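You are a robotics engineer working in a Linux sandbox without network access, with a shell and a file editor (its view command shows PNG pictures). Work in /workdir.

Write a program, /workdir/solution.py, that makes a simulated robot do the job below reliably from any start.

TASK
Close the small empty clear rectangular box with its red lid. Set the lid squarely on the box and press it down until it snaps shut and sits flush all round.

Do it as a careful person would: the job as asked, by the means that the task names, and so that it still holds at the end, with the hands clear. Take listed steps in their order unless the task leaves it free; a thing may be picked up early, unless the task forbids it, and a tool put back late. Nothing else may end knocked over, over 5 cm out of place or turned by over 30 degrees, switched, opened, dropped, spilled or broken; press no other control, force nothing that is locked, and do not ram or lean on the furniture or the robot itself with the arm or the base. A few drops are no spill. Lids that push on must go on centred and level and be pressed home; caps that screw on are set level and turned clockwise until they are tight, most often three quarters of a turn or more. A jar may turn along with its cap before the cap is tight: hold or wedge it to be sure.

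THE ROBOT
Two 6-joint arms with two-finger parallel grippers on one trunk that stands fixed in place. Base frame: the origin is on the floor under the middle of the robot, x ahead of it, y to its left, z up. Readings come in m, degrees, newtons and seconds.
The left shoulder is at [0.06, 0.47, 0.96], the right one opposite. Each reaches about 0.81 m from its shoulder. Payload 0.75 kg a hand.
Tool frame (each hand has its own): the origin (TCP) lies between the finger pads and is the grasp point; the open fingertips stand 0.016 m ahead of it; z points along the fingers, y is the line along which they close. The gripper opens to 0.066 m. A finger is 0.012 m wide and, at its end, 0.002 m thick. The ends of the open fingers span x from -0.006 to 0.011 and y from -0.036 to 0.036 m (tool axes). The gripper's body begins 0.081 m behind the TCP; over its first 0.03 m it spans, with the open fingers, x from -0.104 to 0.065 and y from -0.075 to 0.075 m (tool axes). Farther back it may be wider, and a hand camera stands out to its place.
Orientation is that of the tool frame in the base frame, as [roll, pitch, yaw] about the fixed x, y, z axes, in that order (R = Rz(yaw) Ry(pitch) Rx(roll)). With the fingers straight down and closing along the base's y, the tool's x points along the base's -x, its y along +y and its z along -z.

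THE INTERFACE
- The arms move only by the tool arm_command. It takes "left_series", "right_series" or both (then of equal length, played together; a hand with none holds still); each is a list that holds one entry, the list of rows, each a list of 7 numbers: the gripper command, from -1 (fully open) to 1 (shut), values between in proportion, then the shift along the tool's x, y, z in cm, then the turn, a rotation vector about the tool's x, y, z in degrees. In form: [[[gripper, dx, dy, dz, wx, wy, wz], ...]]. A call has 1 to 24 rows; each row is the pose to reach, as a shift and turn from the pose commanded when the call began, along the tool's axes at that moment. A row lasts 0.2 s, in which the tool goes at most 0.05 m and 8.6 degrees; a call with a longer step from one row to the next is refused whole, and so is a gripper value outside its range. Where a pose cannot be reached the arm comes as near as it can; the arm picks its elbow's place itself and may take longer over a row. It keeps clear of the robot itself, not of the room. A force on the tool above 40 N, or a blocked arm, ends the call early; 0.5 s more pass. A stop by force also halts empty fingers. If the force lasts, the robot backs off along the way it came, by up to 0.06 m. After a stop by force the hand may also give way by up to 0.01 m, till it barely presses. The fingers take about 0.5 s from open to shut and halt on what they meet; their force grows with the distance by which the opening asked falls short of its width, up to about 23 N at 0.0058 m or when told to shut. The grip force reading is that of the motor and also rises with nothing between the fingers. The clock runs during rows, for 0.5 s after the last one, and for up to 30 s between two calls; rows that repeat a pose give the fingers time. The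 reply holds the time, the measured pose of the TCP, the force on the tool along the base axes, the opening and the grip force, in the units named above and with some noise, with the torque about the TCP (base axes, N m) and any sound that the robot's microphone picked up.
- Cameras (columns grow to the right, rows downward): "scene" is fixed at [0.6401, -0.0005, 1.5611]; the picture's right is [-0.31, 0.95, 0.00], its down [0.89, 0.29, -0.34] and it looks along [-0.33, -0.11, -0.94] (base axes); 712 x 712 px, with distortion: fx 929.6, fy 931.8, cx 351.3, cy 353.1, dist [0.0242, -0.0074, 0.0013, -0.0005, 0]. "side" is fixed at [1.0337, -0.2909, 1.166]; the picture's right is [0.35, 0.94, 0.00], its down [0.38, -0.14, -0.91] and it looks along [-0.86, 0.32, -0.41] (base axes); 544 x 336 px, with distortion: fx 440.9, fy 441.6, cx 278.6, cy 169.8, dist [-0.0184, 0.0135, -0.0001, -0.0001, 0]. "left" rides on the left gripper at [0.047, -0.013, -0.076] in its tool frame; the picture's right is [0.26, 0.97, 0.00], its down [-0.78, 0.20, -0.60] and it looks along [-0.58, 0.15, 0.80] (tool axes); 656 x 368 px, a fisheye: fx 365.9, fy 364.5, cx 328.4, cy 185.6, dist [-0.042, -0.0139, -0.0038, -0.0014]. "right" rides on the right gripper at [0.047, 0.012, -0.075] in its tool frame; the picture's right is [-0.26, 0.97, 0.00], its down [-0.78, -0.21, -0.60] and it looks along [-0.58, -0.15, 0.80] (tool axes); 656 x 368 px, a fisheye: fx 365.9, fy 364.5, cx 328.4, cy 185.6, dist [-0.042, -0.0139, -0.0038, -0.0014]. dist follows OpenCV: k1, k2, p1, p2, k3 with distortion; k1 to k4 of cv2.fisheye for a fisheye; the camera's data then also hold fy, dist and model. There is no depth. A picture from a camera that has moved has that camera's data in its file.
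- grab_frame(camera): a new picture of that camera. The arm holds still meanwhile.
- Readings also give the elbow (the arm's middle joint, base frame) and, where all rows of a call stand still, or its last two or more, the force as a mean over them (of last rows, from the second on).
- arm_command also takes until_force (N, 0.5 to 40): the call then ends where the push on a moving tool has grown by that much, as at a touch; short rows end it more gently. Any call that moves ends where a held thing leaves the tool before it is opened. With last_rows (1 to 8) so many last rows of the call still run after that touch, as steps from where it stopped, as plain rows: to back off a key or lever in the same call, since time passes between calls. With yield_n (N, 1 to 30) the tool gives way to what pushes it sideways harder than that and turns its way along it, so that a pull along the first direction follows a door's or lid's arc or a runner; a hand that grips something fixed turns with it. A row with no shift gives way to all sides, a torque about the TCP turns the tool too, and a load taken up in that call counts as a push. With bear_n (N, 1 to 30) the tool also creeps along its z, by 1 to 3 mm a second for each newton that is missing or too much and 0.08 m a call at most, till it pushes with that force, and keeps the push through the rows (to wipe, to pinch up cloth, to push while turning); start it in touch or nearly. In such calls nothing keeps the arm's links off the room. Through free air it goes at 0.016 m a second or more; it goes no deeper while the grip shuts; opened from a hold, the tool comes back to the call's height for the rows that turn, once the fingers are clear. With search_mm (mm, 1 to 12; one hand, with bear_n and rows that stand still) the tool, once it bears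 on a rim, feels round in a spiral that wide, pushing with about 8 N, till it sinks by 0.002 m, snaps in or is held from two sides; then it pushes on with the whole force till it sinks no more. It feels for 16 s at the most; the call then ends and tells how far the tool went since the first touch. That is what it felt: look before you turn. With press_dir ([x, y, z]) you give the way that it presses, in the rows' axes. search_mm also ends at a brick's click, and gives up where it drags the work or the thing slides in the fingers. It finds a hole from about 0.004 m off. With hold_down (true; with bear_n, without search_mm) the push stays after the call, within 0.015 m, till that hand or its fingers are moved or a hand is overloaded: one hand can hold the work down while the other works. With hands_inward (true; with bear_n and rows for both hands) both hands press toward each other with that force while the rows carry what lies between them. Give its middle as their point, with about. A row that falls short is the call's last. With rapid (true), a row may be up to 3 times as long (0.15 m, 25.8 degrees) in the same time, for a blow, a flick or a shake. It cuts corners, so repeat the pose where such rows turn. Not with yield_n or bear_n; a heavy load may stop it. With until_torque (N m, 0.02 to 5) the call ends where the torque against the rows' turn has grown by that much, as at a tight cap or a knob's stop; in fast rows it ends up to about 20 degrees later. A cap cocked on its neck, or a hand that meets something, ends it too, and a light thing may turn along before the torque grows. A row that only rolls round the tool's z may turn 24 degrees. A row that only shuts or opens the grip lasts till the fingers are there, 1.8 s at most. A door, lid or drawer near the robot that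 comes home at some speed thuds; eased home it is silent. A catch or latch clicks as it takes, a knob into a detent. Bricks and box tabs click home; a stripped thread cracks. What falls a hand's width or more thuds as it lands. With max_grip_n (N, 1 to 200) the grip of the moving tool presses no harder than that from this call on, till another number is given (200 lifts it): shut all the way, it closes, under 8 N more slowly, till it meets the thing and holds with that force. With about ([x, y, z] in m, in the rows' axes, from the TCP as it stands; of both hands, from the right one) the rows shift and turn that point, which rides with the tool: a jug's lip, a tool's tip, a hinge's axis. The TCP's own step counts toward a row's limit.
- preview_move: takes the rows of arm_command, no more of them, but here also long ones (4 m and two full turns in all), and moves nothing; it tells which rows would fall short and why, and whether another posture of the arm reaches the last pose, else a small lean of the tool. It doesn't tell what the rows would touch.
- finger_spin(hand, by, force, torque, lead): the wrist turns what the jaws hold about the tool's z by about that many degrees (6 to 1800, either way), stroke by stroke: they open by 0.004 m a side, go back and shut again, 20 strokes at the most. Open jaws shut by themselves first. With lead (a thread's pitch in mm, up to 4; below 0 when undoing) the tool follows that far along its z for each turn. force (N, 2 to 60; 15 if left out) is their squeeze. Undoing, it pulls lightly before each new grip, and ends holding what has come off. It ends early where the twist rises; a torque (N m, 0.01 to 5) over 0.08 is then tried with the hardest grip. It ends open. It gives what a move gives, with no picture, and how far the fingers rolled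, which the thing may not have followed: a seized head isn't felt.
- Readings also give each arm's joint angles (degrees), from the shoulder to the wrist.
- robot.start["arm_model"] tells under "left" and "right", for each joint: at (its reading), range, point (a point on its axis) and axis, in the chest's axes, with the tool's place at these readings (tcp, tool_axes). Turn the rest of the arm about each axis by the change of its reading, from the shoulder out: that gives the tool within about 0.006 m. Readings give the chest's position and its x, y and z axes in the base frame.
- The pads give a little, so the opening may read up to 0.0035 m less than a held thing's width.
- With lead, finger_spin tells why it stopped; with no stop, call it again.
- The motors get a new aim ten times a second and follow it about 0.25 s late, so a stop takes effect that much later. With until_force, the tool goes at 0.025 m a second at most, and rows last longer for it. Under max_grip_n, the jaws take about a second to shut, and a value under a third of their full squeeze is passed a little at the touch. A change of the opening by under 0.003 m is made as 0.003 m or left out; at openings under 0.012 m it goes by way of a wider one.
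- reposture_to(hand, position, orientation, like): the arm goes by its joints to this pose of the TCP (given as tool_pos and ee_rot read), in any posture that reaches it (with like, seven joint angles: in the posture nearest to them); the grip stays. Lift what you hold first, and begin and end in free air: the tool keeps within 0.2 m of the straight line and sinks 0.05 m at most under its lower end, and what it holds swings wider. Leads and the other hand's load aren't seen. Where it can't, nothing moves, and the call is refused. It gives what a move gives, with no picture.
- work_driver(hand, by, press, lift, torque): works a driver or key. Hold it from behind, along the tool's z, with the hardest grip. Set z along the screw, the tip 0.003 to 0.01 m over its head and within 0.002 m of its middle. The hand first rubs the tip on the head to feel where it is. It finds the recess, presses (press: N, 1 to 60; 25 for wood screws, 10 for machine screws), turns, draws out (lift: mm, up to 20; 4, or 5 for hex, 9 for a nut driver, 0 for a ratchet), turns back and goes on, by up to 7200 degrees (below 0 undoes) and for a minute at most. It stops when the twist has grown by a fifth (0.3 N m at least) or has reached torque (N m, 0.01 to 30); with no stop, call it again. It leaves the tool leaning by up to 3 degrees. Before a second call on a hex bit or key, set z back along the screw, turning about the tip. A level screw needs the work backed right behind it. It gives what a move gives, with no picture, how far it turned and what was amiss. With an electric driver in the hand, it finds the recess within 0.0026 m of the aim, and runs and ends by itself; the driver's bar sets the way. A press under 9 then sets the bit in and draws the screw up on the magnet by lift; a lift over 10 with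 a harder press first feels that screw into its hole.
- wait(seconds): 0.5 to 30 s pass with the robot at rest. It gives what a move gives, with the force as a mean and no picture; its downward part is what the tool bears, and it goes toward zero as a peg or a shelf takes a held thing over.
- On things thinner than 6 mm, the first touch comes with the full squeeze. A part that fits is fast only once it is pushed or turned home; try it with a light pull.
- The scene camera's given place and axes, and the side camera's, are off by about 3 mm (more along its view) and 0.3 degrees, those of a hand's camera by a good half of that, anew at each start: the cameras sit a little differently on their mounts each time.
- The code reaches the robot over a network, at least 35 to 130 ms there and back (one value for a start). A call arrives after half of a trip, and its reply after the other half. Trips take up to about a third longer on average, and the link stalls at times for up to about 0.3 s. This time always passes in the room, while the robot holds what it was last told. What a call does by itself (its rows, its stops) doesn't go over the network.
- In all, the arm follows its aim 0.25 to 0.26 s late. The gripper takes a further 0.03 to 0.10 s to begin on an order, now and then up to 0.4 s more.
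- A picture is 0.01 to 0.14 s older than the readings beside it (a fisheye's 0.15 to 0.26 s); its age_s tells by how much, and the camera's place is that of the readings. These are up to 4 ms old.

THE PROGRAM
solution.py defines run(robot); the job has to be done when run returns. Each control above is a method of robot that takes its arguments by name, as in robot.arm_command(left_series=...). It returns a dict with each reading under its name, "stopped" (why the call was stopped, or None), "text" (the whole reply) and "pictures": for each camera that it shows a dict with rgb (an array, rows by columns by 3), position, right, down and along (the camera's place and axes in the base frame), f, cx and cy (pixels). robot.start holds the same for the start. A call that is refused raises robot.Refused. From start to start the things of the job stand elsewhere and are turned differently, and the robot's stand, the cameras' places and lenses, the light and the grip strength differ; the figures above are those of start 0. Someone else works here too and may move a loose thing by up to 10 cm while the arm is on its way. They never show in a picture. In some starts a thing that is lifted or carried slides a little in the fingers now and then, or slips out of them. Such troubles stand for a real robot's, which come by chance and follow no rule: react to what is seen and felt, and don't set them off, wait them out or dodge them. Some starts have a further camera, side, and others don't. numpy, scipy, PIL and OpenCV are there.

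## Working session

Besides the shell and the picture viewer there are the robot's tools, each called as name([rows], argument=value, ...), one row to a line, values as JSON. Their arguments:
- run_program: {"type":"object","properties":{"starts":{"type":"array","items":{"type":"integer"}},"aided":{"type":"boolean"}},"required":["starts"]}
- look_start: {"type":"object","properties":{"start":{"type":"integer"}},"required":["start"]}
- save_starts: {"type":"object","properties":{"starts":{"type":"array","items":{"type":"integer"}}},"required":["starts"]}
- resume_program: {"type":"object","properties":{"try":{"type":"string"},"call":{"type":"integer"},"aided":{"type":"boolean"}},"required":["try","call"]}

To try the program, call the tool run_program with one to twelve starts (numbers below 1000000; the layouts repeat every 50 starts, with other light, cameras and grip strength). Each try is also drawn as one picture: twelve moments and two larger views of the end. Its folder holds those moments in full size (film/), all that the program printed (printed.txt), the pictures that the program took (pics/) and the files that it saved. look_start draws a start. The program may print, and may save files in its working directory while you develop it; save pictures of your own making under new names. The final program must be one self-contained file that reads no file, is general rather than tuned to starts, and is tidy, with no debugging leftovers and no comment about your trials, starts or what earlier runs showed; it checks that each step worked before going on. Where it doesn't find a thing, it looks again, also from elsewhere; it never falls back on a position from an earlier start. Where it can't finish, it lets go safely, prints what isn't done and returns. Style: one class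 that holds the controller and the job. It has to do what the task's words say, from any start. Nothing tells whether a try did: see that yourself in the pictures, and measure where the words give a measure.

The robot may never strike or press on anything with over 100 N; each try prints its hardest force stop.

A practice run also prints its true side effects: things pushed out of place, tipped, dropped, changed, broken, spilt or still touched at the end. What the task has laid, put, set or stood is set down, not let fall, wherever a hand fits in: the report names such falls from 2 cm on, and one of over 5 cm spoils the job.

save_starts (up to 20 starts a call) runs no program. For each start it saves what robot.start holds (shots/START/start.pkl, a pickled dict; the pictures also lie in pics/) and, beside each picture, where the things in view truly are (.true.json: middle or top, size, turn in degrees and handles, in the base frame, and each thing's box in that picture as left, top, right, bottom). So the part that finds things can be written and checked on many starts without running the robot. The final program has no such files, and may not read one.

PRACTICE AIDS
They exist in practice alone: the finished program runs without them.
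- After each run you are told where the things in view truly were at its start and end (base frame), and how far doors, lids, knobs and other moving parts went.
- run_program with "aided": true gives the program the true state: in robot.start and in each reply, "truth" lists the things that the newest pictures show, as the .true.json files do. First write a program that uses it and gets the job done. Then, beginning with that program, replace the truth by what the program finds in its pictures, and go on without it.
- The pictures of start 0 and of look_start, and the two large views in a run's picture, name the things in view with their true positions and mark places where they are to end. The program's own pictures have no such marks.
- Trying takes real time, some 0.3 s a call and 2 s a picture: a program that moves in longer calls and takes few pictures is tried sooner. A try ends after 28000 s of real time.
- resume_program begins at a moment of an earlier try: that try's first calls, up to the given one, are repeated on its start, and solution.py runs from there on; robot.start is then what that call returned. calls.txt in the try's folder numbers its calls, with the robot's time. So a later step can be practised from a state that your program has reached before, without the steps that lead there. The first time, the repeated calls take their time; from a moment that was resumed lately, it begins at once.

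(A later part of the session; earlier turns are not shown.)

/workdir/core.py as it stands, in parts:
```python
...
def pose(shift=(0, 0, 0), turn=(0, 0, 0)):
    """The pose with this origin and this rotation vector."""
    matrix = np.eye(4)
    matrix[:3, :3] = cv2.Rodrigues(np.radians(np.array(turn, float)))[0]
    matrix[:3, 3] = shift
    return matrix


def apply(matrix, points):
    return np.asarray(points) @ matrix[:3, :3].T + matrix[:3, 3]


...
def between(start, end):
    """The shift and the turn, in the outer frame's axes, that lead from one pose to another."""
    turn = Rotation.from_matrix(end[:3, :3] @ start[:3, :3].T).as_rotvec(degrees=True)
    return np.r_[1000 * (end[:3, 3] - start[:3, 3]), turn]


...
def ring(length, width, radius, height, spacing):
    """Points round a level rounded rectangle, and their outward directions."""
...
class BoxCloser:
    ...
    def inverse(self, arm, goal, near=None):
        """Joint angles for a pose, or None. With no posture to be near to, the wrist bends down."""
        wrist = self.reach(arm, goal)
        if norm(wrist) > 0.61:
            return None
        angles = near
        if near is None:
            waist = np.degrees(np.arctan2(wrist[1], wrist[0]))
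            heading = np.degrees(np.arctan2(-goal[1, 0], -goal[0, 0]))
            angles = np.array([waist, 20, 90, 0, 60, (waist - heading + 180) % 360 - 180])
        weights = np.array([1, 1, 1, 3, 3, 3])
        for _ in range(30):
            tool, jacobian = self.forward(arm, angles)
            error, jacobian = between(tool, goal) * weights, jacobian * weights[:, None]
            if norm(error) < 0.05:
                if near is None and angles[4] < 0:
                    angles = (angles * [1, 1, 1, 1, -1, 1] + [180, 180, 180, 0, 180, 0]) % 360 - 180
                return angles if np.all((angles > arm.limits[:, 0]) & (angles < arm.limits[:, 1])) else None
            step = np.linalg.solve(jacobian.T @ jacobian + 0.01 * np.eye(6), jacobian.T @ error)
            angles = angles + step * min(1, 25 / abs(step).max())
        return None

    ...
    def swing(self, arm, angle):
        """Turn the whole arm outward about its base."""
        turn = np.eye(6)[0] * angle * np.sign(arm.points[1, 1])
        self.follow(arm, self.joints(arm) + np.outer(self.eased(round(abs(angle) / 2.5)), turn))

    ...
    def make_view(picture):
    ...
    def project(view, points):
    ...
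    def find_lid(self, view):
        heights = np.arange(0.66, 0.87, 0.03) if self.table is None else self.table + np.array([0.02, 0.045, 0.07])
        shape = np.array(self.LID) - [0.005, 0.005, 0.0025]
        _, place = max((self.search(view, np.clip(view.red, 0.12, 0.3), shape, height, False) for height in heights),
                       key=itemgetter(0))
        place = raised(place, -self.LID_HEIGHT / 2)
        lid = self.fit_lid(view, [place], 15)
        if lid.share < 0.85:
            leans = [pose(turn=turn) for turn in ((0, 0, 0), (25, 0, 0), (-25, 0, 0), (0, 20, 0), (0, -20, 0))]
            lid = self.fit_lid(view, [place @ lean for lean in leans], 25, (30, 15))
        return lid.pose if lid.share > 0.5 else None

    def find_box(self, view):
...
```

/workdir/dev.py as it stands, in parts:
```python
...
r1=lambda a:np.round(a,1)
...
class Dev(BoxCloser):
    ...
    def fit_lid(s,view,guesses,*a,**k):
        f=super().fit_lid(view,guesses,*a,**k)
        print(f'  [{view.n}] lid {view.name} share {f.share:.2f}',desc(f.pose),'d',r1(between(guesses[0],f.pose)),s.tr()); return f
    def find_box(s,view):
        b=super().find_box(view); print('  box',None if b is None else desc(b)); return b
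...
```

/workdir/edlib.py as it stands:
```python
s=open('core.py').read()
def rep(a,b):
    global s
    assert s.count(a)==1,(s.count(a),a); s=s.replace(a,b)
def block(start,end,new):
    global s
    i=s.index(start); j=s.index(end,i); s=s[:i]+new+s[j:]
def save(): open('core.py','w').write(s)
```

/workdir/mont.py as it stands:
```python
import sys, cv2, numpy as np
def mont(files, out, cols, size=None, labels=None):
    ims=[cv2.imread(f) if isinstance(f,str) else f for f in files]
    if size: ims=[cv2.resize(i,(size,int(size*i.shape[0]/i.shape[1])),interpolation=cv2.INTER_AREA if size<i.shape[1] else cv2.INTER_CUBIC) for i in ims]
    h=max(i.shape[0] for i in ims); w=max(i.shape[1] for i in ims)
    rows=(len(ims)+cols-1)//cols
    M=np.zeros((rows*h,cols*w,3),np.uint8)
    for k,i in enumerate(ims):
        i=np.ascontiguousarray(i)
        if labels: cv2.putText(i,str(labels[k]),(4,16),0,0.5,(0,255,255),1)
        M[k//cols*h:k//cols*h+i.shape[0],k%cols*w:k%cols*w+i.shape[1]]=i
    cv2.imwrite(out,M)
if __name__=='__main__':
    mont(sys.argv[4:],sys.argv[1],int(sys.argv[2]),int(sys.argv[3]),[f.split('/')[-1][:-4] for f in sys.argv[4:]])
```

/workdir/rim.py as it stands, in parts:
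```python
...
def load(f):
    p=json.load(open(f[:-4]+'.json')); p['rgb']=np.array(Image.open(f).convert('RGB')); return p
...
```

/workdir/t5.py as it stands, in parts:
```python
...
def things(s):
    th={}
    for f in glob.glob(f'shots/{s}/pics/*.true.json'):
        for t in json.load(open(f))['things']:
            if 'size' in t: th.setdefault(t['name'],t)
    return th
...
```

```bash
cd /workdir && cat > ed7.py <<'E'
from edlib import *
rep('''            angles = np.array([waist, 20, 90, 0, 60, (waist - heading + 180) % 360 - 180])''',
'''            side = np.sign(arm.axes[0, 2])
            angles = np.array([side * waist, 20, 90, 0, 60, (side * (waist - heading) + 180) % 360 - 180])''')
rep('''        turn = np.eye(6)[0] * angle * np.sign(arm.points[1, 1])''','''        turn = np.eye(6)[0] * angle * np.sign(arm.points[1, 1] * arm.axes[0, 2])''')
rep('''        return lid.pose if lid.share > 0.5 else None
''','''        for _ in range(2):
            lid = self.fit_lid(view, [lid.pose], 8, (30, 10))
        return lid.pose if lid.share > 0.5 else None
''')
save()
E
python3 ed7.py; cat > t31.py <<'E'
from dev import *; from t5 import things
import sys,os,json
from multiprocessing import Pool
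class R:
    Refused=Exception
    def __init__(s,d): s.start=d
class B(BoxCloser):
    def fit(s,*a): s.last=super().fit(*a); return s.last
    def search(s,*a): r=super().search(*a); s.score=r[0]; return r
def one(s):
    cv2.setNumThreads(1)
    d=pickle.load(open(f'shots/{s}/start.pkl','rb')); b=B(R(d)); th=things(s%50)
    L=pose([*th['lid']['centre'][:2],0.73],[0,0,th['lid']['yaw']]); Bx=pose([*th['sample box']['centre'][:2],0.772],[0,0,th['sample box']['yaw']])
    def e(T,X):
        if X is None: return 'None'
        return str(r1(min((between(T@f,X) for f in (np.eye(4),b.ABOUT_FACE)),key=lambda e:abs(e[5]))))
    o=f'{s:3d}'
    for cam in sys.argv[1].split(','):
        v=b.make_view(d['pictures'][cam]); b.table=None; lid=b.find_lid(v); o+=f' {cam} lid {b.last.share:.2f} {e(L,lid)}'
        b.table=0.72 if lid is None or b.last.share<0.9 else lid[2,3]-0.01; box=b.find_box(v); o+=f' box {b.score:.2f} {b.last.share:.2f} {e(Bx,box)}'
    return o
if __name__=='__main__':
    S=[int(x) for x in sys.argv[2:]] or sorted(int(x) for x in os.listdir('shots'))
    with Pool(2) as p:
        for o in p.imap(one,S): print(o,flush=True)
E
OMP_NUM_THREADS=1 python3 t31.py scene
```

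```text
  0 scene lid 1.00 [-4.2  2.9 -7.7 -1.8  3.9 -0.8] box 0.79 0.74 [-3.6  4.8 -7.7  0.   0.  -0.3]
  1 scene lid 0.90 [ 2.9 -0.6  2.4 -0.   0.3  0. ] box 0.56 0.85 [ 0.8 -0.1  2.4  0.   0.   0.3]
  2 scene lid 0.89 [ 2.8 -4.8  3.6  0.   1.7 -0.3] box 0.83 1.00 [ 3.4 -3.6  0.   0.   0.   0.1]
  3 scene lid 0.67 [ 0.9 -5.1 -6.4  0.1 -1.4  0.5] box 0.83 1.00 [-1.1 -3.4  0.   0.   0.  -0.5]
  4 scene lid 0.75 [ 9.4 -2.  -4.8  1.  -1.8  0.5] box 0.89 0.95 [ 6.1 -1.2  0.   0.   0.   0.1]
  5 scene lid 1.00 [ 2.5  2.8  3.3 -1.9 -1.9  0.2] box 0.94 1.00 [1.9 3.3 3.3 0.  0.  0.6]
  6 scene lid 0.82 [  1.1   2.1  -3.3  -8.5 -18.1  -0.5] box 0.94 1.00 [-1.2  2.8  0.   0.   0.  -0. ]
  7 scene lid 0.94 [ 4.7 -3.4 -2.1  0.7 -1.7 -0. ] box 0.57 0.85 [ 1.6 -1.5 -2.1  0.   0.  -0.5]
  8 scene lid 0.63 [ 15.8 -10.8 -39.  -10.4  -3.5  -1.8] box 0.54 0.72 [-9.6 -2.6  0.   0.   0.  -0.3]
  9 scene lid 0.41 None box 0.73 0.99 [-3.8 -0.5  0.   0.   0.  -0.3]
 10 scene lid 0.86 [-1.2  0.4 -7.6  0.8 -1.6  1.2] box 0.73 1.00 [-5.5  3.2  0.   0.   0.   0.4]
 11 scene lid 1.00 [ 1.6  0.5  5.1 -3.7 -2.9 -0.3] box 0.53 0.89 [ 0.4  0.8  5.1  0.   0.  -0.4]
 12 scene lid 0.94 [ 2.2 -1.3 -3.2  0.  -1.1 -0. ] box 0.83 1.00 [-0.3  0.3 -3.2  0.   0.   0.6]
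 13 scene lid 0.99 [ 3.4 -0.  -3.5 -3.4  0.5  0.5] box 0.82 0.86 [ 4.5 -1.8 -3.5  0.   0.   0. ]
 14 scene lid 0.75 [-5.8  4.3 -7.  11.1  4.9 -0.2] box 0.83 0.94 [-5.7  3.2  0.   0.   0.  -0.2]
 15 scene lid 0.99 [-1.4 -4.9 -7.2 -0.5 -0.6  0.2] box 0.69 0.84 [-3.  -3.5 -7.2  0.   0.   0.6]
 16 scene lid 0.98 [ 0.3 -0.8  0.7  0.3 -0.2 -0. ] box 0.58 0.84 [-0.5 -0.2  0.7  0.   0.  -0.3]
 17 scene lid 0.82 [-4.1 -3.4 -7.1 -1.2  7.2 -0.5] box 0.90 0.80 [-3.5 -0.7  0.   0.   0.  -0.6]
 18 scene lid 0.65 [ 2.4  0.6 -9.3 -0.2 -1.2  0.3] box 0.72 0.99 [0.1 2.8 0.  0.  0.  0.6]
 19 scene lid 0.98 [-5.2 -3.4 -4.3 -2.3 -0.8 -0.4] box 0.88 1.00 [-2.7 -1.2 -4.3  0.   0.   0.1]
 20 scene lid 1.00 [-10.5  -3.2  -3.6  -2.4  -0.3   0.4] box 0.90 0.99 [-10.   -4.3  -3.6   0.    0.   -0.4]
 21 scene lid 0.91 [-2.7 -0.7 -1.1  0.  -0.1  0.3] box 0.60 0.77 [-4.3 -0.3 -1.1  0.   0.  -0.1]
 22 scene lid 0.79 [  0.3  -1.7  -1.9 -12.4   0.5   0.3] box 0.96 0.99 [0.1 2.  0.  0.  0.  0.3]
 23 scene lid 0.99 [-7.2  0.9 -4.  -1.5 -0.9  0.3] box 0.81 0.93 [-5.9 -0.7 -4.   0.   0.   0.5]
 24 scene lid 0.77 [ 0.2  0.3  0.4  1.8  0.3 -0.1] box 0.87 1.00 [-0.6  1.   0.   0.   0.  -0. ]
 25 scene lid 0.66 [-0.9 -3.1 -1.9  6.3  0.2 -0.1] box 0.62 0.88 [-3.2 -3.2  0.   0.   0.  -0.2]
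 26 scene lid 0.91 [ 5.4  1.4 -3.3  0.4 -1.2  0.1] box 0.88 1.00 [ 3.8  3.4 -3.3  0.   0.  -0.4]
 27 scene lid 0.99 [-4.5 -3.5  7.2  3.7  1.9  0.2] box 0.89 0.96 [-2.6 -2.5  7.2  0.   0.   0.2]
 28 scene lid 0.60 [ 4.2 -3.4 -3.9 -0.1 -1.6  0.8] box 0.57 0.99 [-3.1 -0.3  0.   0.   0.   0.4]
 29 scene lid 0.99 [ 6.3  2.6 -1.7 -0.3 -0.8  0.3] box 0.67 0.99 [ 1.9  2.2 -1.7  0.   0.   0.8]
 50 scene lid 0.89 [-1.1 -1.8  2.9 -2.3  1.4 -0. ] box 0.67 0.99 [-0.1 -1.   0.   0.   0.  -0.1]
 51 scene lid 0.80 [ 0.8 -4.   2.9  1.9 -2.7  0.2] box 0.71 0.99 [ 0.  -4.4  0.   0.   0.   0.4]
 52 scene lid 0.91 [ -0.7 -12.   -4.8   0.3  -4.8   0.9] box 0.68 0.85 [ 0.7 -7.2 -4.8  0.   0.   0. ]
 53 scene lid 0.70 [-4.2  3.7 -0.1  8.7  2.6  1.1] box 0.53 0.96 [-4.3  2.4  0.   0.   0.   0.3]
 54 scene lid 0.94 [ 1.4 -4.2 -1.5  0.4 -0.5  0.5] box 0.81 0.92 [ 0.1 -3.6 -1.5  0.   0.   0.1]
 55 scene lid 0.99 [ 0.1 -4.2  4.3 -2.6 -0.6  0.1] box 0.80 1.00 [-0.5 -3.   4.3  0.   0.   0.7]
 56 scene lid 0.90 [-1.7 -4.4 -5.   1.2 -4.3  0.5] box 0.82 0.75 [-1.1 -1.   0.   0.   0.   0. ]
 57 scene lid 0.99 [ 4.2  3.9 -5.3  1.  -1.1  0. ] box 0.83 0.94 [ 2.6  4.3 -5.3  0.   0.  -0.2]
 58 scene lid 0.40 None box 0.80 0.99 [-3.3 -3.9  0.   0.   0.  -0.4]
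 59 scene lid 0.75 [ 24.  -31.6 -67.2 -14.  -17.9   1. ] box 0.78 0.96 [-3.2 -6.8  0.   0.   0.   0.1]
 60 scene lid 0.71 [10.6 -9.4 -4.6 -0.1 -2.1  0.7] box 0.90 0.98 [ 6.5 -4.3  0.   0.   0.   0.2]
 61 scene lid 0.83 [  2.4  -6.2 -11.9   1.   -2.    0.8] box 0.77 0.96 [-1.  -2.4  0.   0.   0.  -0.4]
 62 scene lid 0.99 [ 0.8  0.3 -8.9  0.1  0.4 -0.2] box 0.34 0.67 None
 63 scene lid 1.00 [ 3.4 -2.8 -1.   0.6  0.2 -0.1] box 0.80 0.89 [ 2.4 -2.2 -1.   0.   0.  -0.2]
 64 scene lid 0.78 [ 1.7 -0.  -7.3 -1.8 10.7  0.3] box 0.90 0.98 [ 0.1 -0.7  0.   0.   0.  -0.4]
 65 scene lid 0.99 [-1.9 -3.8 -9.  -0.5  1.2  0.2] box 0.51 0.63 [-3.  -4.7 -9.   0.   0.   0.9]
 66 scene lid 0.81 [-1.4 -3.7 -7.4 -2.4  2.8  0.4] box 0.75 0.92 [ 0.8 -3.6  0.   0.   0.  -0.4]
 67 scene lid 0.99 [ 3.8  2.9  3.5 -1.1 -1.3  0. ] box 0.61 0.93 [ 3.1  0.7  3.5  0.   0.  -0.2]
 68 scene lid 0.52 [ 19.9   4.4   0.4 -33.5  15.3  -5.3] box 0.93 1.00 [ 6.4 -2.1  0.   0.   0.   0.4]
 69 scene lid 0.90 [-0.1 -6.  -0.3  0.2  0.2 -0.4] box 0.65 0.75 [ 1.6 -3.3  0.   0.   0.   0. ]
 70 scene lid 0.98 [ 0.5  3.3 -6.1 -2.6 -3.1  0. ] box 0.81 0.99 [ 1.3  0.7 -6.1  0.   0.  -0.4]
 71 scene lid 0.99 [-0.8 -1.3 -2.5 -0.  -0.4  0. ] box 0.54 0.70 [-2.8  0.1 -2.5  0.   0.  -0.2]
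 72 scene lid 1.00 [ 0.7  1.3 -2.3  0.3 -1.3 -0.1] box 0.87 0.98 [ 1.   1.1 -2.3  0.   0.   0.3]
 73 scene lid 0.86 [-4.8 -2.  -7.   3.1 -5.6  0.3] box 0.77 1.00 [-3.1  0.3  0.   0.   0.   0.1]
 74 scene lid 0.99 [ 1.1 -4.4  3.1 -2.2 -1.4 -0.1] box 0.78 1.00 [ 1.  -3.1  3.1  0.   0.   0.1]
 75 scene lid 0.95 [ 1.  -4.8  1.8  0.4 -1.6  0.1] box 0.86 0.99 [-1.5 -3.5  1.8  0.   0.  -0.1]
 76 scene lid 0.99 [-0.5 -0.9 -7.3  0.4 -1.   0.3] box 0.89 1.00 [-1.9  1.2 -7.3  0.   0.  -0.5]
 77 scene lid 0.76 [ 4.1 -0.4  5.8  0.6 -0.7  0.3] box 0.73 0.95 [1.8 0.6 0.  0.  0.  0.4]
 78 scene lid 1.00 [-1.6  3.  -8.9 -3.3  0.9  0.1] box 0.79 0.99 [-1.9  3.1 -8.9  0.   0.   0.2]
 79 scene lid 0.73 [-2.7 -1.8 -6.7  2.1  0.9  0.5] box 0.51 0.77 [-5.4 -3.8  0.   0.   0.   1. ]
107 scene lid 0.99 [ 2.1 -0.6 -8.4  0.2 -1.3  0.1] box 0.50 0.86 [-3.5 -1.2 -8.4  0.   0.   0.7]
114 scene lid 0.88 [ 1.2 -0.2 -7.5 -2.  -4.9  0.7] box 0.65 0.79 [ 6.5  2.3  0.   0.   0.  -0.2]
125 scene lid 0.76 [ -2.2  -3.8 -13.3  -2.3  -3.    0.5] box 0.67 0.84 [-3.6 -0.1  0.   0.   0.   0.3]
128 scene lid 1.00 [ 3.5  0.9 -0.1 -2.2  2.1 -0.3] box 0.78 0.99 [ 4.2  1.6 -0.1  0.   0.   0. ]
157 scene lid 0.93 [ 5.1 -6.2 -6.1 -1.9  0.4 -0.4] box 0.79 1.00 [ 2.2 -3.  -6.1  0.   0.  -0. ]
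164 scene lid 0.98 [  0.7   2.7 -10.1   0.6   0.3  -0.1] box 0.89 0.96 [ -0.6   3.1 -10.1   0.    0.   -0.7]
175 scene lid 0.99 [ 9.5 -6.6 -4.8 -1.8 -2.7 -0.1] box 0.82 1.00 [ 4.9 -6.8 -4.8  0.   0.   0.1]
178 scene lid 0.91 [ 0.4 -4.2 -5.   2.3 -5.1  0.3] box 0.65 0.99 [ 1.1 -2.2 -5.   0.   0.   0.2]
207 scene lid 0.88 [ 0.1  0.7 -8.8 -3.3  0.3 -0.3] box 0.82 1.00 [-2.4  4.3  0.   0.   0.   0. ]
228 scene lid 0.98 [-3.4 -0.7 -1.  -3.8 -3.   0.3] box 0.81 1.00 [-3.1 -1.9 -1.   0.   0.   0.3]
```

```bash
cd /workdir && cat > t32.py <<'E'
from t31 import *
def one(s):
    cv2.setNumThreads(1)
    d=pickle.load(open(f'shots/{s}/start.pkl','rb')); b=B(R(d)); th=things(s%50)
    L=pose([*th['lid']['centre'][:2],0.73],[0,0,th['lid']['yaw']]); Bx=pose([*th['sample box']['centre'][:2],0.772],[0,0,th['sample box']['yaw']])
    v=b.make_view(d['pictures']['scene']); l=L; x=Bx
    for _ in range(2):
        l=b.fit_lid(v,[l],8,(30,30,30,0.1,0.1,10)); ls=l.share; l=l.pose
        x=b.fit(v,x,b.box_outline,b.bead_edges,(8,5,3,3),(20,20,20,0.1,0.1,5)); xs=x.share; x=x.pose
    return s,ls,between(L,l)[2],xs,between(Bx,x)[2]
if __name__=='__main__':
    with Pool(2) as p: A=np.array(p.map(one,sorted(int(x) for x in os.listdir('shots'))))
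    k=(A[:,1]>0.85)&(A[:,3]>0.8); print(np.round(A[k],2)); print(A[k].mean(0),A[k].std(0),np.corrcoef(A[k,2],A[k,4])[0,1],((A[k,2]+A[k,4])/2).std()); print(A[A[:,3]<0.85])
E
OMP_NUM_THREADS=1 python3 t32.py | tail -60; python3 mont.py v/a.png 2 712 shots/62/pics/000_scene.png shots/65/pics/000_scene.png
```

```text
[[  1.     0.91   2.26   0.84   9.53]
 [  2.     0.9    4.68   1.     4.18]
 [  5.     1.     2.64   1.     3.47]
 [  7.     0.94   0.12   0.88  12.79]
 [ 11.     1.     4.93   0.89   9.09]
 [ 12.     0.95  -1.78   1.     0.07]
 [ 13.     0.99  -3.56   0.85   8.09]
 [ 15.     0.98  -6.39   0.83  -4.29]
 [ 16.     0.98   0.86   0.84   3.89]
 [ 19.     0.98  -4.44   1.    -1.73]
 [ 20.     1.    -2.64   0.99   5.93]
 [ 23.     0.99  -4.61   0.91   5.3 ]
 [ 26.     0.91  -1.41   0.99   1.39]
 [ 27.     0.98   4.56   0.96   0.37]
 [ 29.     0.98  -0.75   0.99  -0.64]
 [ 50.     0.88   4.96   0.99   6.43]
 [ 52.     0.92  -6.05   0.85  -0.3 ]
 [ 54.     0.94  -0.82   0.92  -0.35]
 [ 55.     0.99   4.8    1.     7.07]
 [ 57.     0.99  -3.42   0.95   1.38]
 [ 63.     1.    -1.25   0.89  -2.62]
 [ 67.     0.99   3.24   0.93  11.98]
 [ 70.     0.99  -6.98   0.99   7.04]
 [ 72.     1.    -1.48   0.98   2.8 ]
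 [ 74.     1.     3.19   1.     3.91]
 [ 75.     0.96   3.77   0.99  11.23]
 [ 76.     0.98  -5.91   1.    -2.93]
 [ 78.     1.    -7.11   0.99  -2.08]
 [107.     0.96  -4.69   0.9    9.17]
 [128.     0.99   1.2    0.99   5.15]
 [157.     0.94  -5.18   1.     4.25]
 [164.     0.98 -10.61   0.96  -4.23]
 [175.     0.99   1.71   1.     7.15]
 [178.     0.99  -9.43   0.99  -2.84]
 [207.     0.94  -5.15   1.    -1.08]
 [228.     0.99  -2.52   1.     7.43]]
[67.0278  0.9695 -1.4798  0.9525  3.5008] [61.2846  0.0327  4.2986  0.0577  4.746 ] 0.5494022309701715 3.981803665884027
[[  0.       0.9691  -6.214    0.7365  -2.7872]
 [  1.       0.907    2.2645   0.8378   9.5302]
 [ 15.       0.977   -6.393    0.8311  -4.29  ]
 [ 16.       0.977    0.8571   0.8378   3.8948]
 [ 17.       0.8199  -3.741    0.8041   1.9434]
 [ 21.       0.9191  -1.1621   0.7635   1.2891]
 [ 56.       0.9286  -8.529    0.7432  -4.7365]
 [ 62.       0.9943  -9.0987   0.6689  -5.8146]
 [ 65.       1.      -9.0313   0.6351  -6.3024]
 [ 69.       0.896   -0.5469   0.75     1.2754]
 [ 71.       0.9884  -1.9781   0.6824   1.0496]
 [ 79.       0.7341  -6.305    0.7162   2.7108]
 [114.       0.8944 -15.7856   0.7838  11.2955]
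 [125.       0.7674  -8.8285   0.8446   0.0692]]
```

View /workdir/v/a.png

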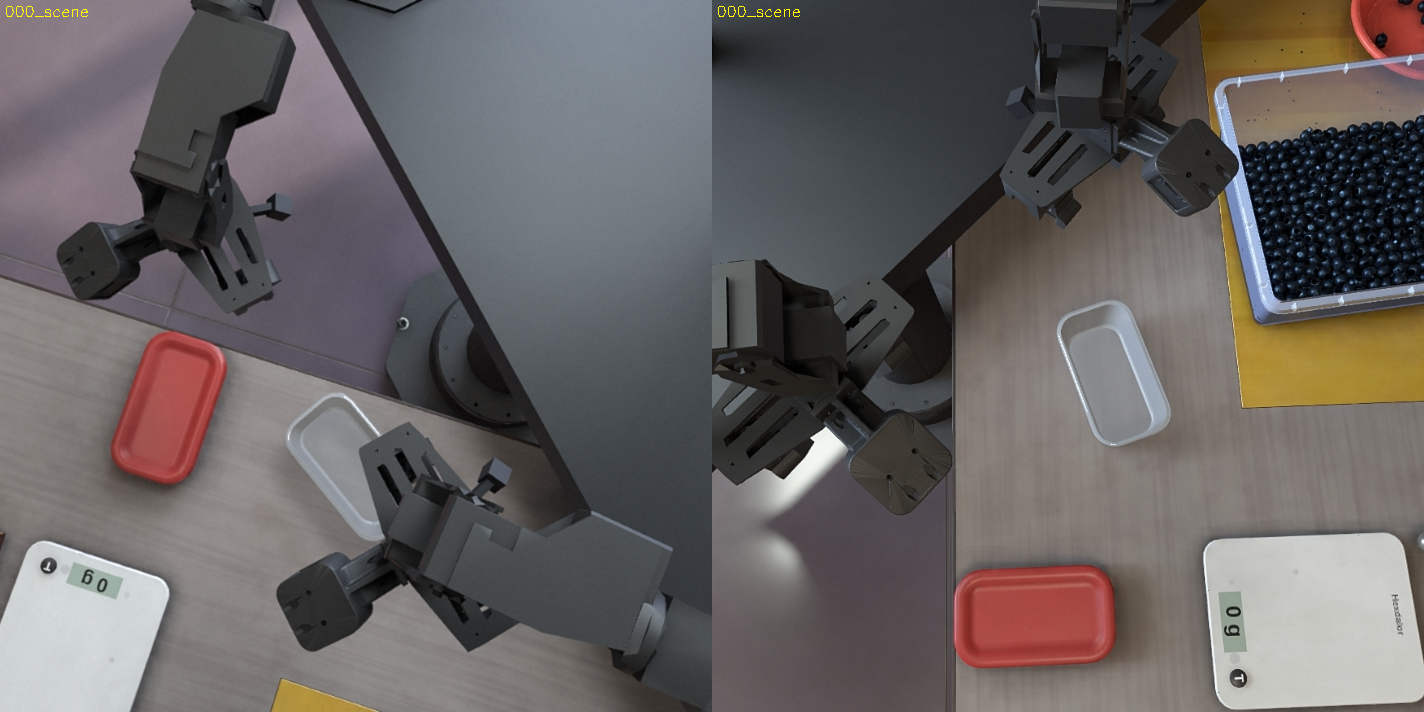

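```bash
cd /workdir && cat > t33.py <<'E'
from t31 import *
def one(s):
    cv2.setNumThreads(1)
    d=pickle.load(open(f'shots/{s}/start.pkl','rb')); b=B(R(d)); th=things(s%50); o=[s]
    L=pose([*th['lid']['centre'][:2],0.73],[0,0,th['lid']['yaw']]); Bx=pose([*th['sample box']['centre'][:2],0.772],[0,0,th['sample box']['yaw']])
    for cam in ('scene','side'):
        p=dict(d['pictures'][cam]); v=b.make_view(p); m=np.zeros(v.red.shape,np.uint8)
        b.table=0.72; x=b.find_box(v); o+=[b.score,b.last.share,min(99,norm((b.last.pose-Bx)[:2,3])*1000)]
        for T,h in ((L,(-0.01,0.02)),(Bx,(-0.052,0.01))):
            P=np.vstack([ring(0.2,0.13,0.03,z,0.005)[0] for z in h]); cv2.fillConvexPoly(m,cv2.convexHull(b.project(v,apply(T,P)).astype(np.int32)),255)
        p['rgb']=cv2.inpaint(np.ascontiguousarray(p['rgb']),m,3,cv2.INPAINT_TELEA); v=b.make_view(p)
        b.find_box(v); o+=[b.score,b.last.share]; b.table=None; b.find_lid(v); o+=[b.last.share]
    return o
if __name__=='__main__':
    with Pool(2) as p: A=np.array(p.map(one,sorted(int(x) for x in os.listdir('shots'))))
    np.set_printoptions(threshold=9999); print(np.round(A,2))
E
OMP_NUM_THREADS=1 python3 t33.py
```

```text
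[[  0.     0.87   0.74   5.92   0.21   0.36   0.01   0.31   0.61  99.     0.31   0.61   0.  ]
 [  1.     0.58   0.84   0.83   0.32   0.41   0.     0.38   0.72  17.83   0.29   0.51   0.01]
 [  2.     0.83   1.     4.91   0.3    0.39   0.05   0.43   0.6   14.47   0.37   0.48   0.  ]
 [  3.     0.83   1.     3.59   0.24   0.27   0.01   0.26   0.76  14.25   0.17   0.42   0.71]
 [  4.     0.89   0.95   6.24   0.25   0.41   0.17   0.4    0.53  99.     0.4    0.53   0.  ]
 [  5.     0.93   1.     3.8    0.26   0.36   0.     0.46   0.74  10.64   0.23   0.24   0.  ]
 [  6.     0.94   1.     3.09   0.27   0.32   0.01   0.37   0.57  99.     0.37   0.57   0.  ]
 [  7.     0.6    0.87   2.18   0.26   0.31   0.     0.37   0.52   7.64   0.31   0.32   0.  ]
 [  8.     0.54   0.72   9.99   0.35   0.39   0.21   0.24   0.36  99.     0.24   0.36   0.48]
 [  9.     0.73   0.99   3.87   0.31   0.41   0.18   0.24   0.58  99.     0.24   0.58   0.76]
 [ 10.     0.73   1.     6.4    0.31   0.38   0.22   0.27   0.51  99.     0.27   0.51   0.  ]
 [ 11.     0.54   0.89   1.04   0.29   0.4    0.05   0.64   0.81   1.76   0.39   0.49   0.01]
 [ 12.     0.84   1.     0.51   0.28   0.48   0.09   0.38   0.43  99.     0.38   0.43   0.  ]
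 [ 13.     0.81   0.86   5.43   0.38   0.26   0.     0.27   0.56  10.06   0.19   0.34   0.52]
 [ 14.     0.83   0.94   6.53   0.43   0.45   0.     0.32   0.37  99.     0.32   0.37   0.  ]
 [ 15.     0.68   0.83   4.77   0.24   0.24   0.25   0.27   0.76  11.92   0.23   0.28   0.13]
 [ 16.     0.58   0.84   0.55   0.27   0.41   0.25   0.28   0.39  99.     0.28   0.39   0.  ]
 [ 17.     0.9    0.8    3.56   0.37   0.42   0.     0.3    0.71   1.55   0.21   0.45   0.3 ]
 [ 18.     0.72   0.99   2.81   0.24   0.47   0.26   0.38   0.76  17.44   0.37   0.52   0.  ]
 [ 19.     0.9    1.     2.94   0.31   0.32   0.     0.33   0.8   30.19   0.32   0.48   0.  ]
 [ 20.     0.91   0.99  10.7    0.45   0.54   0.     0.18   0.28  99.     0.18   0.28   0.52]
 [ 21.     0.61   0.76   4.35   0.25   0.32   0.03   0.24   0.39  99.     0.24   0.39   0.25]
 [ 22.     0.96   0.99   2.01   0.17   0.25   0.     0.25   0.59  21.65   0.19   0.17   0.47]
 [ 23.     0.77   0.93   5.58   0.4    0.57   0.     0.49   0.68  30.87   0.35   0.43   0.1 ]
 [ 24.     0.87   1.     1.18   0.39   0.46   0.19   0.27   0.66  11.27   0.25   0.49   0.19]
 [ 25.     0.62   0.88   4.56   0.28   0.43   0.01   0.37   0.41  99.     0.37   0.41   0.  ]
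 [ 26.     0.87   1.     5.06   0.28   0.45   0.23   0.24   0.96   8.45   0.14   0.49   0.42]
 [ 27.     0.9    0.96   3.65   0.27   0.3    0.     0.26   0.5   99.     0.26   0.5    0.14]
 [ 28.     0.57   0.99   3.13   0.34   0.46   0.25   0.36   0.86  29.09   0.22   0.51   0.27]
 [ 29.     0.66   0.99   2.87   0.21   0.22   0.21   0.35   0.53  99.     0.35   0.53   0.01]
 [ 50.     0.67   0.99   1.     0.15   0.18   0.     0.22   0.74  21.15   0.18   0.47   0.44]
 [ 51.     0.71   0.99   4.43   0.26   0.14   0.     0.24   0.52  99.     0.24   0.52   0.6 ]
 [ 52.     0.7    0.85   7.14   0.31   0.23   0.     0.25   0.58  99.     0.25   0.58   0.34]
 [ 53.     0.53   0.96   4.96   0.4    0.41   0.     0.32   0.58  14.02   0.28   0.57   0.08]
 [ 54.     0.8    0.92   3.61   0.31   0.44   0.18   0.2    0.57  99.     0.2    0.57   0.48]
 [ 55.     0.8    1.     3.01   0.19   0.16   0.     0.29   0.68  26.09   0.28   0.33   0.  ]
 [ 56.     0.82   0.75   1.5    0.2    0.22   0.     0.26   0.32  99.     0.26   0.32   0.72]
 [ 57.     0.86   0.95   4.86   0.26   0.4    0.     0.25   0.36  99.     0.16   0.24   0.  ]
 [ 58.     0.8    0.99   5.08   0.22   0.39   0.21   0.45   0.89  11.59   0.18   0.37   0.5 ]
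 [ 59.     0.78   0.96   7.47   0.2    0.45   0.22   0.2    0.6   99.     0.2    0.54   0.47]
 [ 60.     0.9    0.98   7.81   0.25   0.39   0.25   0.29   0.49  99.     0.29   0.49   0.46]
 [ 61.     0.77   0.96   2.56   0.23   0.48   0.17   0.29   0.55  99.     0.29   0.55   0.11]
 [ 62.     0.32   0.66   2.78   0.29   0.45   0.     0.58   0.72  13.08   0.33   0.36   0.57]
 [ 63.     0.8    0.89   3.19   0.24   0.46   0.21   0.38   0.64  14.13   0.36   0.43   0.  ]
 [ 64.     0.9    0.98   0.72   0.32   0.32   0.08   0.29   0.19  99.     0.29   0.19   0.02]
 [ 65.     0.46   0.87   5.92   0.43   0.52   0.06   0.29   0.49  99.     0.29   0.49   0.37]
 [ 66.     0.75   0.92   3.74   0.2    0.25   0.     0.57   0.76  10.46   0.35   0.36   0.24]
 [ 67.     0.66   0.93   3.23   0.37   0.38   0.     0.32   0.86   6.33   0.26   0.37   0.52]
 [ 68.     0.93   1.     6.73   0.21   0.24   0.01   0.19   0.46  99.     0.19   0.46   0.46]
 [ 69.     0.65   0.75   3.69   0.24   0.19   0.01   0.31   0.74  26.35   0.27   0.5    0.19]
 [ 70.     0.8    0.99   1.86   0.41   0.54   0.     0.33   0.8    8.54   0.32   0.5    0.  ]
 [ 71.     0.52   0.69   2.97   0.33   0.39   0.25   0.29   0.85  46.12   0.17   0.49   0.31]
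 [ 72.     0.82   0.98   1.46   0.27   0.32   0.     0.49   0.98   9.22   0.31   0.51   0.  ]
 [ 73.     0.77   1.     3.09   0.24   0.16   0.     0.31   0.56  99.     0.31   0.56   0.52]
 [ 74.     0.79   1.     3.2    0.35   0.43   0.     0.33   0.32  99.     0.33   0.32   0.  ]
 [ 75.     0.87   0.99   3.78   0.24   0.43   0.     0.25   0.32  99.     0.22   0.22   0.  ]
 [ 76.     0.89   1.     2.54   0.2    0.45   0.32   0.24   0.51  99.     0.24   0.51   0.11]
 [ 77.     0.73   0.95   1.9    0.29   0.44   0.1    0.19   0.36  72.16   0.17   0.41   0.47]
 [ 78.     0.73   0.99   3.25   0.38   0.32   0.     0.38   0.5   99.     0.38   0.5    0.  ]
 [ 79.     0.51   0.77   6.62   0.34   0.42   0.03   0.34   0.55  17.5    0.29   0.57   0.02]
 [107.     0.51   0.88   4.8    0.43   0.61   0.13   0.28   0.73  10.45   0.19   0.47   0.19]
 [114.     0.65   0.79   6.9    0.24   0.33   0.06   0.28   0.8   17.82   0.16   0.32   0.  ]
 [125.     0.67   0.84   3.58   0.27   0.36   0.     0.35   0.62  11.11   0.24   0.26   0.38]
 [128.     0.78   0.99   4.5    0.47   0.47   0.     0.32   0.8   33.44   0.31   0.59   0.22]
 [157.     0.76   1.     3.56   0.34   0.55   0.16   0.25   0.57  99.     0.19   0.19   0.  ]
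 [164.     0.76   0.96   3.12   0.18   0.16   0.     0.13   0.28  99.     0.1    0.59   0.71]
 [175.     0.81   1.     8.38   0.24   0.32   0.     0.54   0.8    4.1    0.19   0.33   0.4 ]
 [178.     0.65   0.99   2.71   0.39   0.41   0.     0.28   0.37  99.     0.27   0.55   0.27]
 [207.     0.82   1.     4.93   0.2    0.5    0.21   0.23   0.49  99.     0.2    0.37   0.  ]
 [228.     0.82   1.     3.61   0.43   0.51   0.     0.43   0.74  16.26   0.33   0.55   0.  ]]
```

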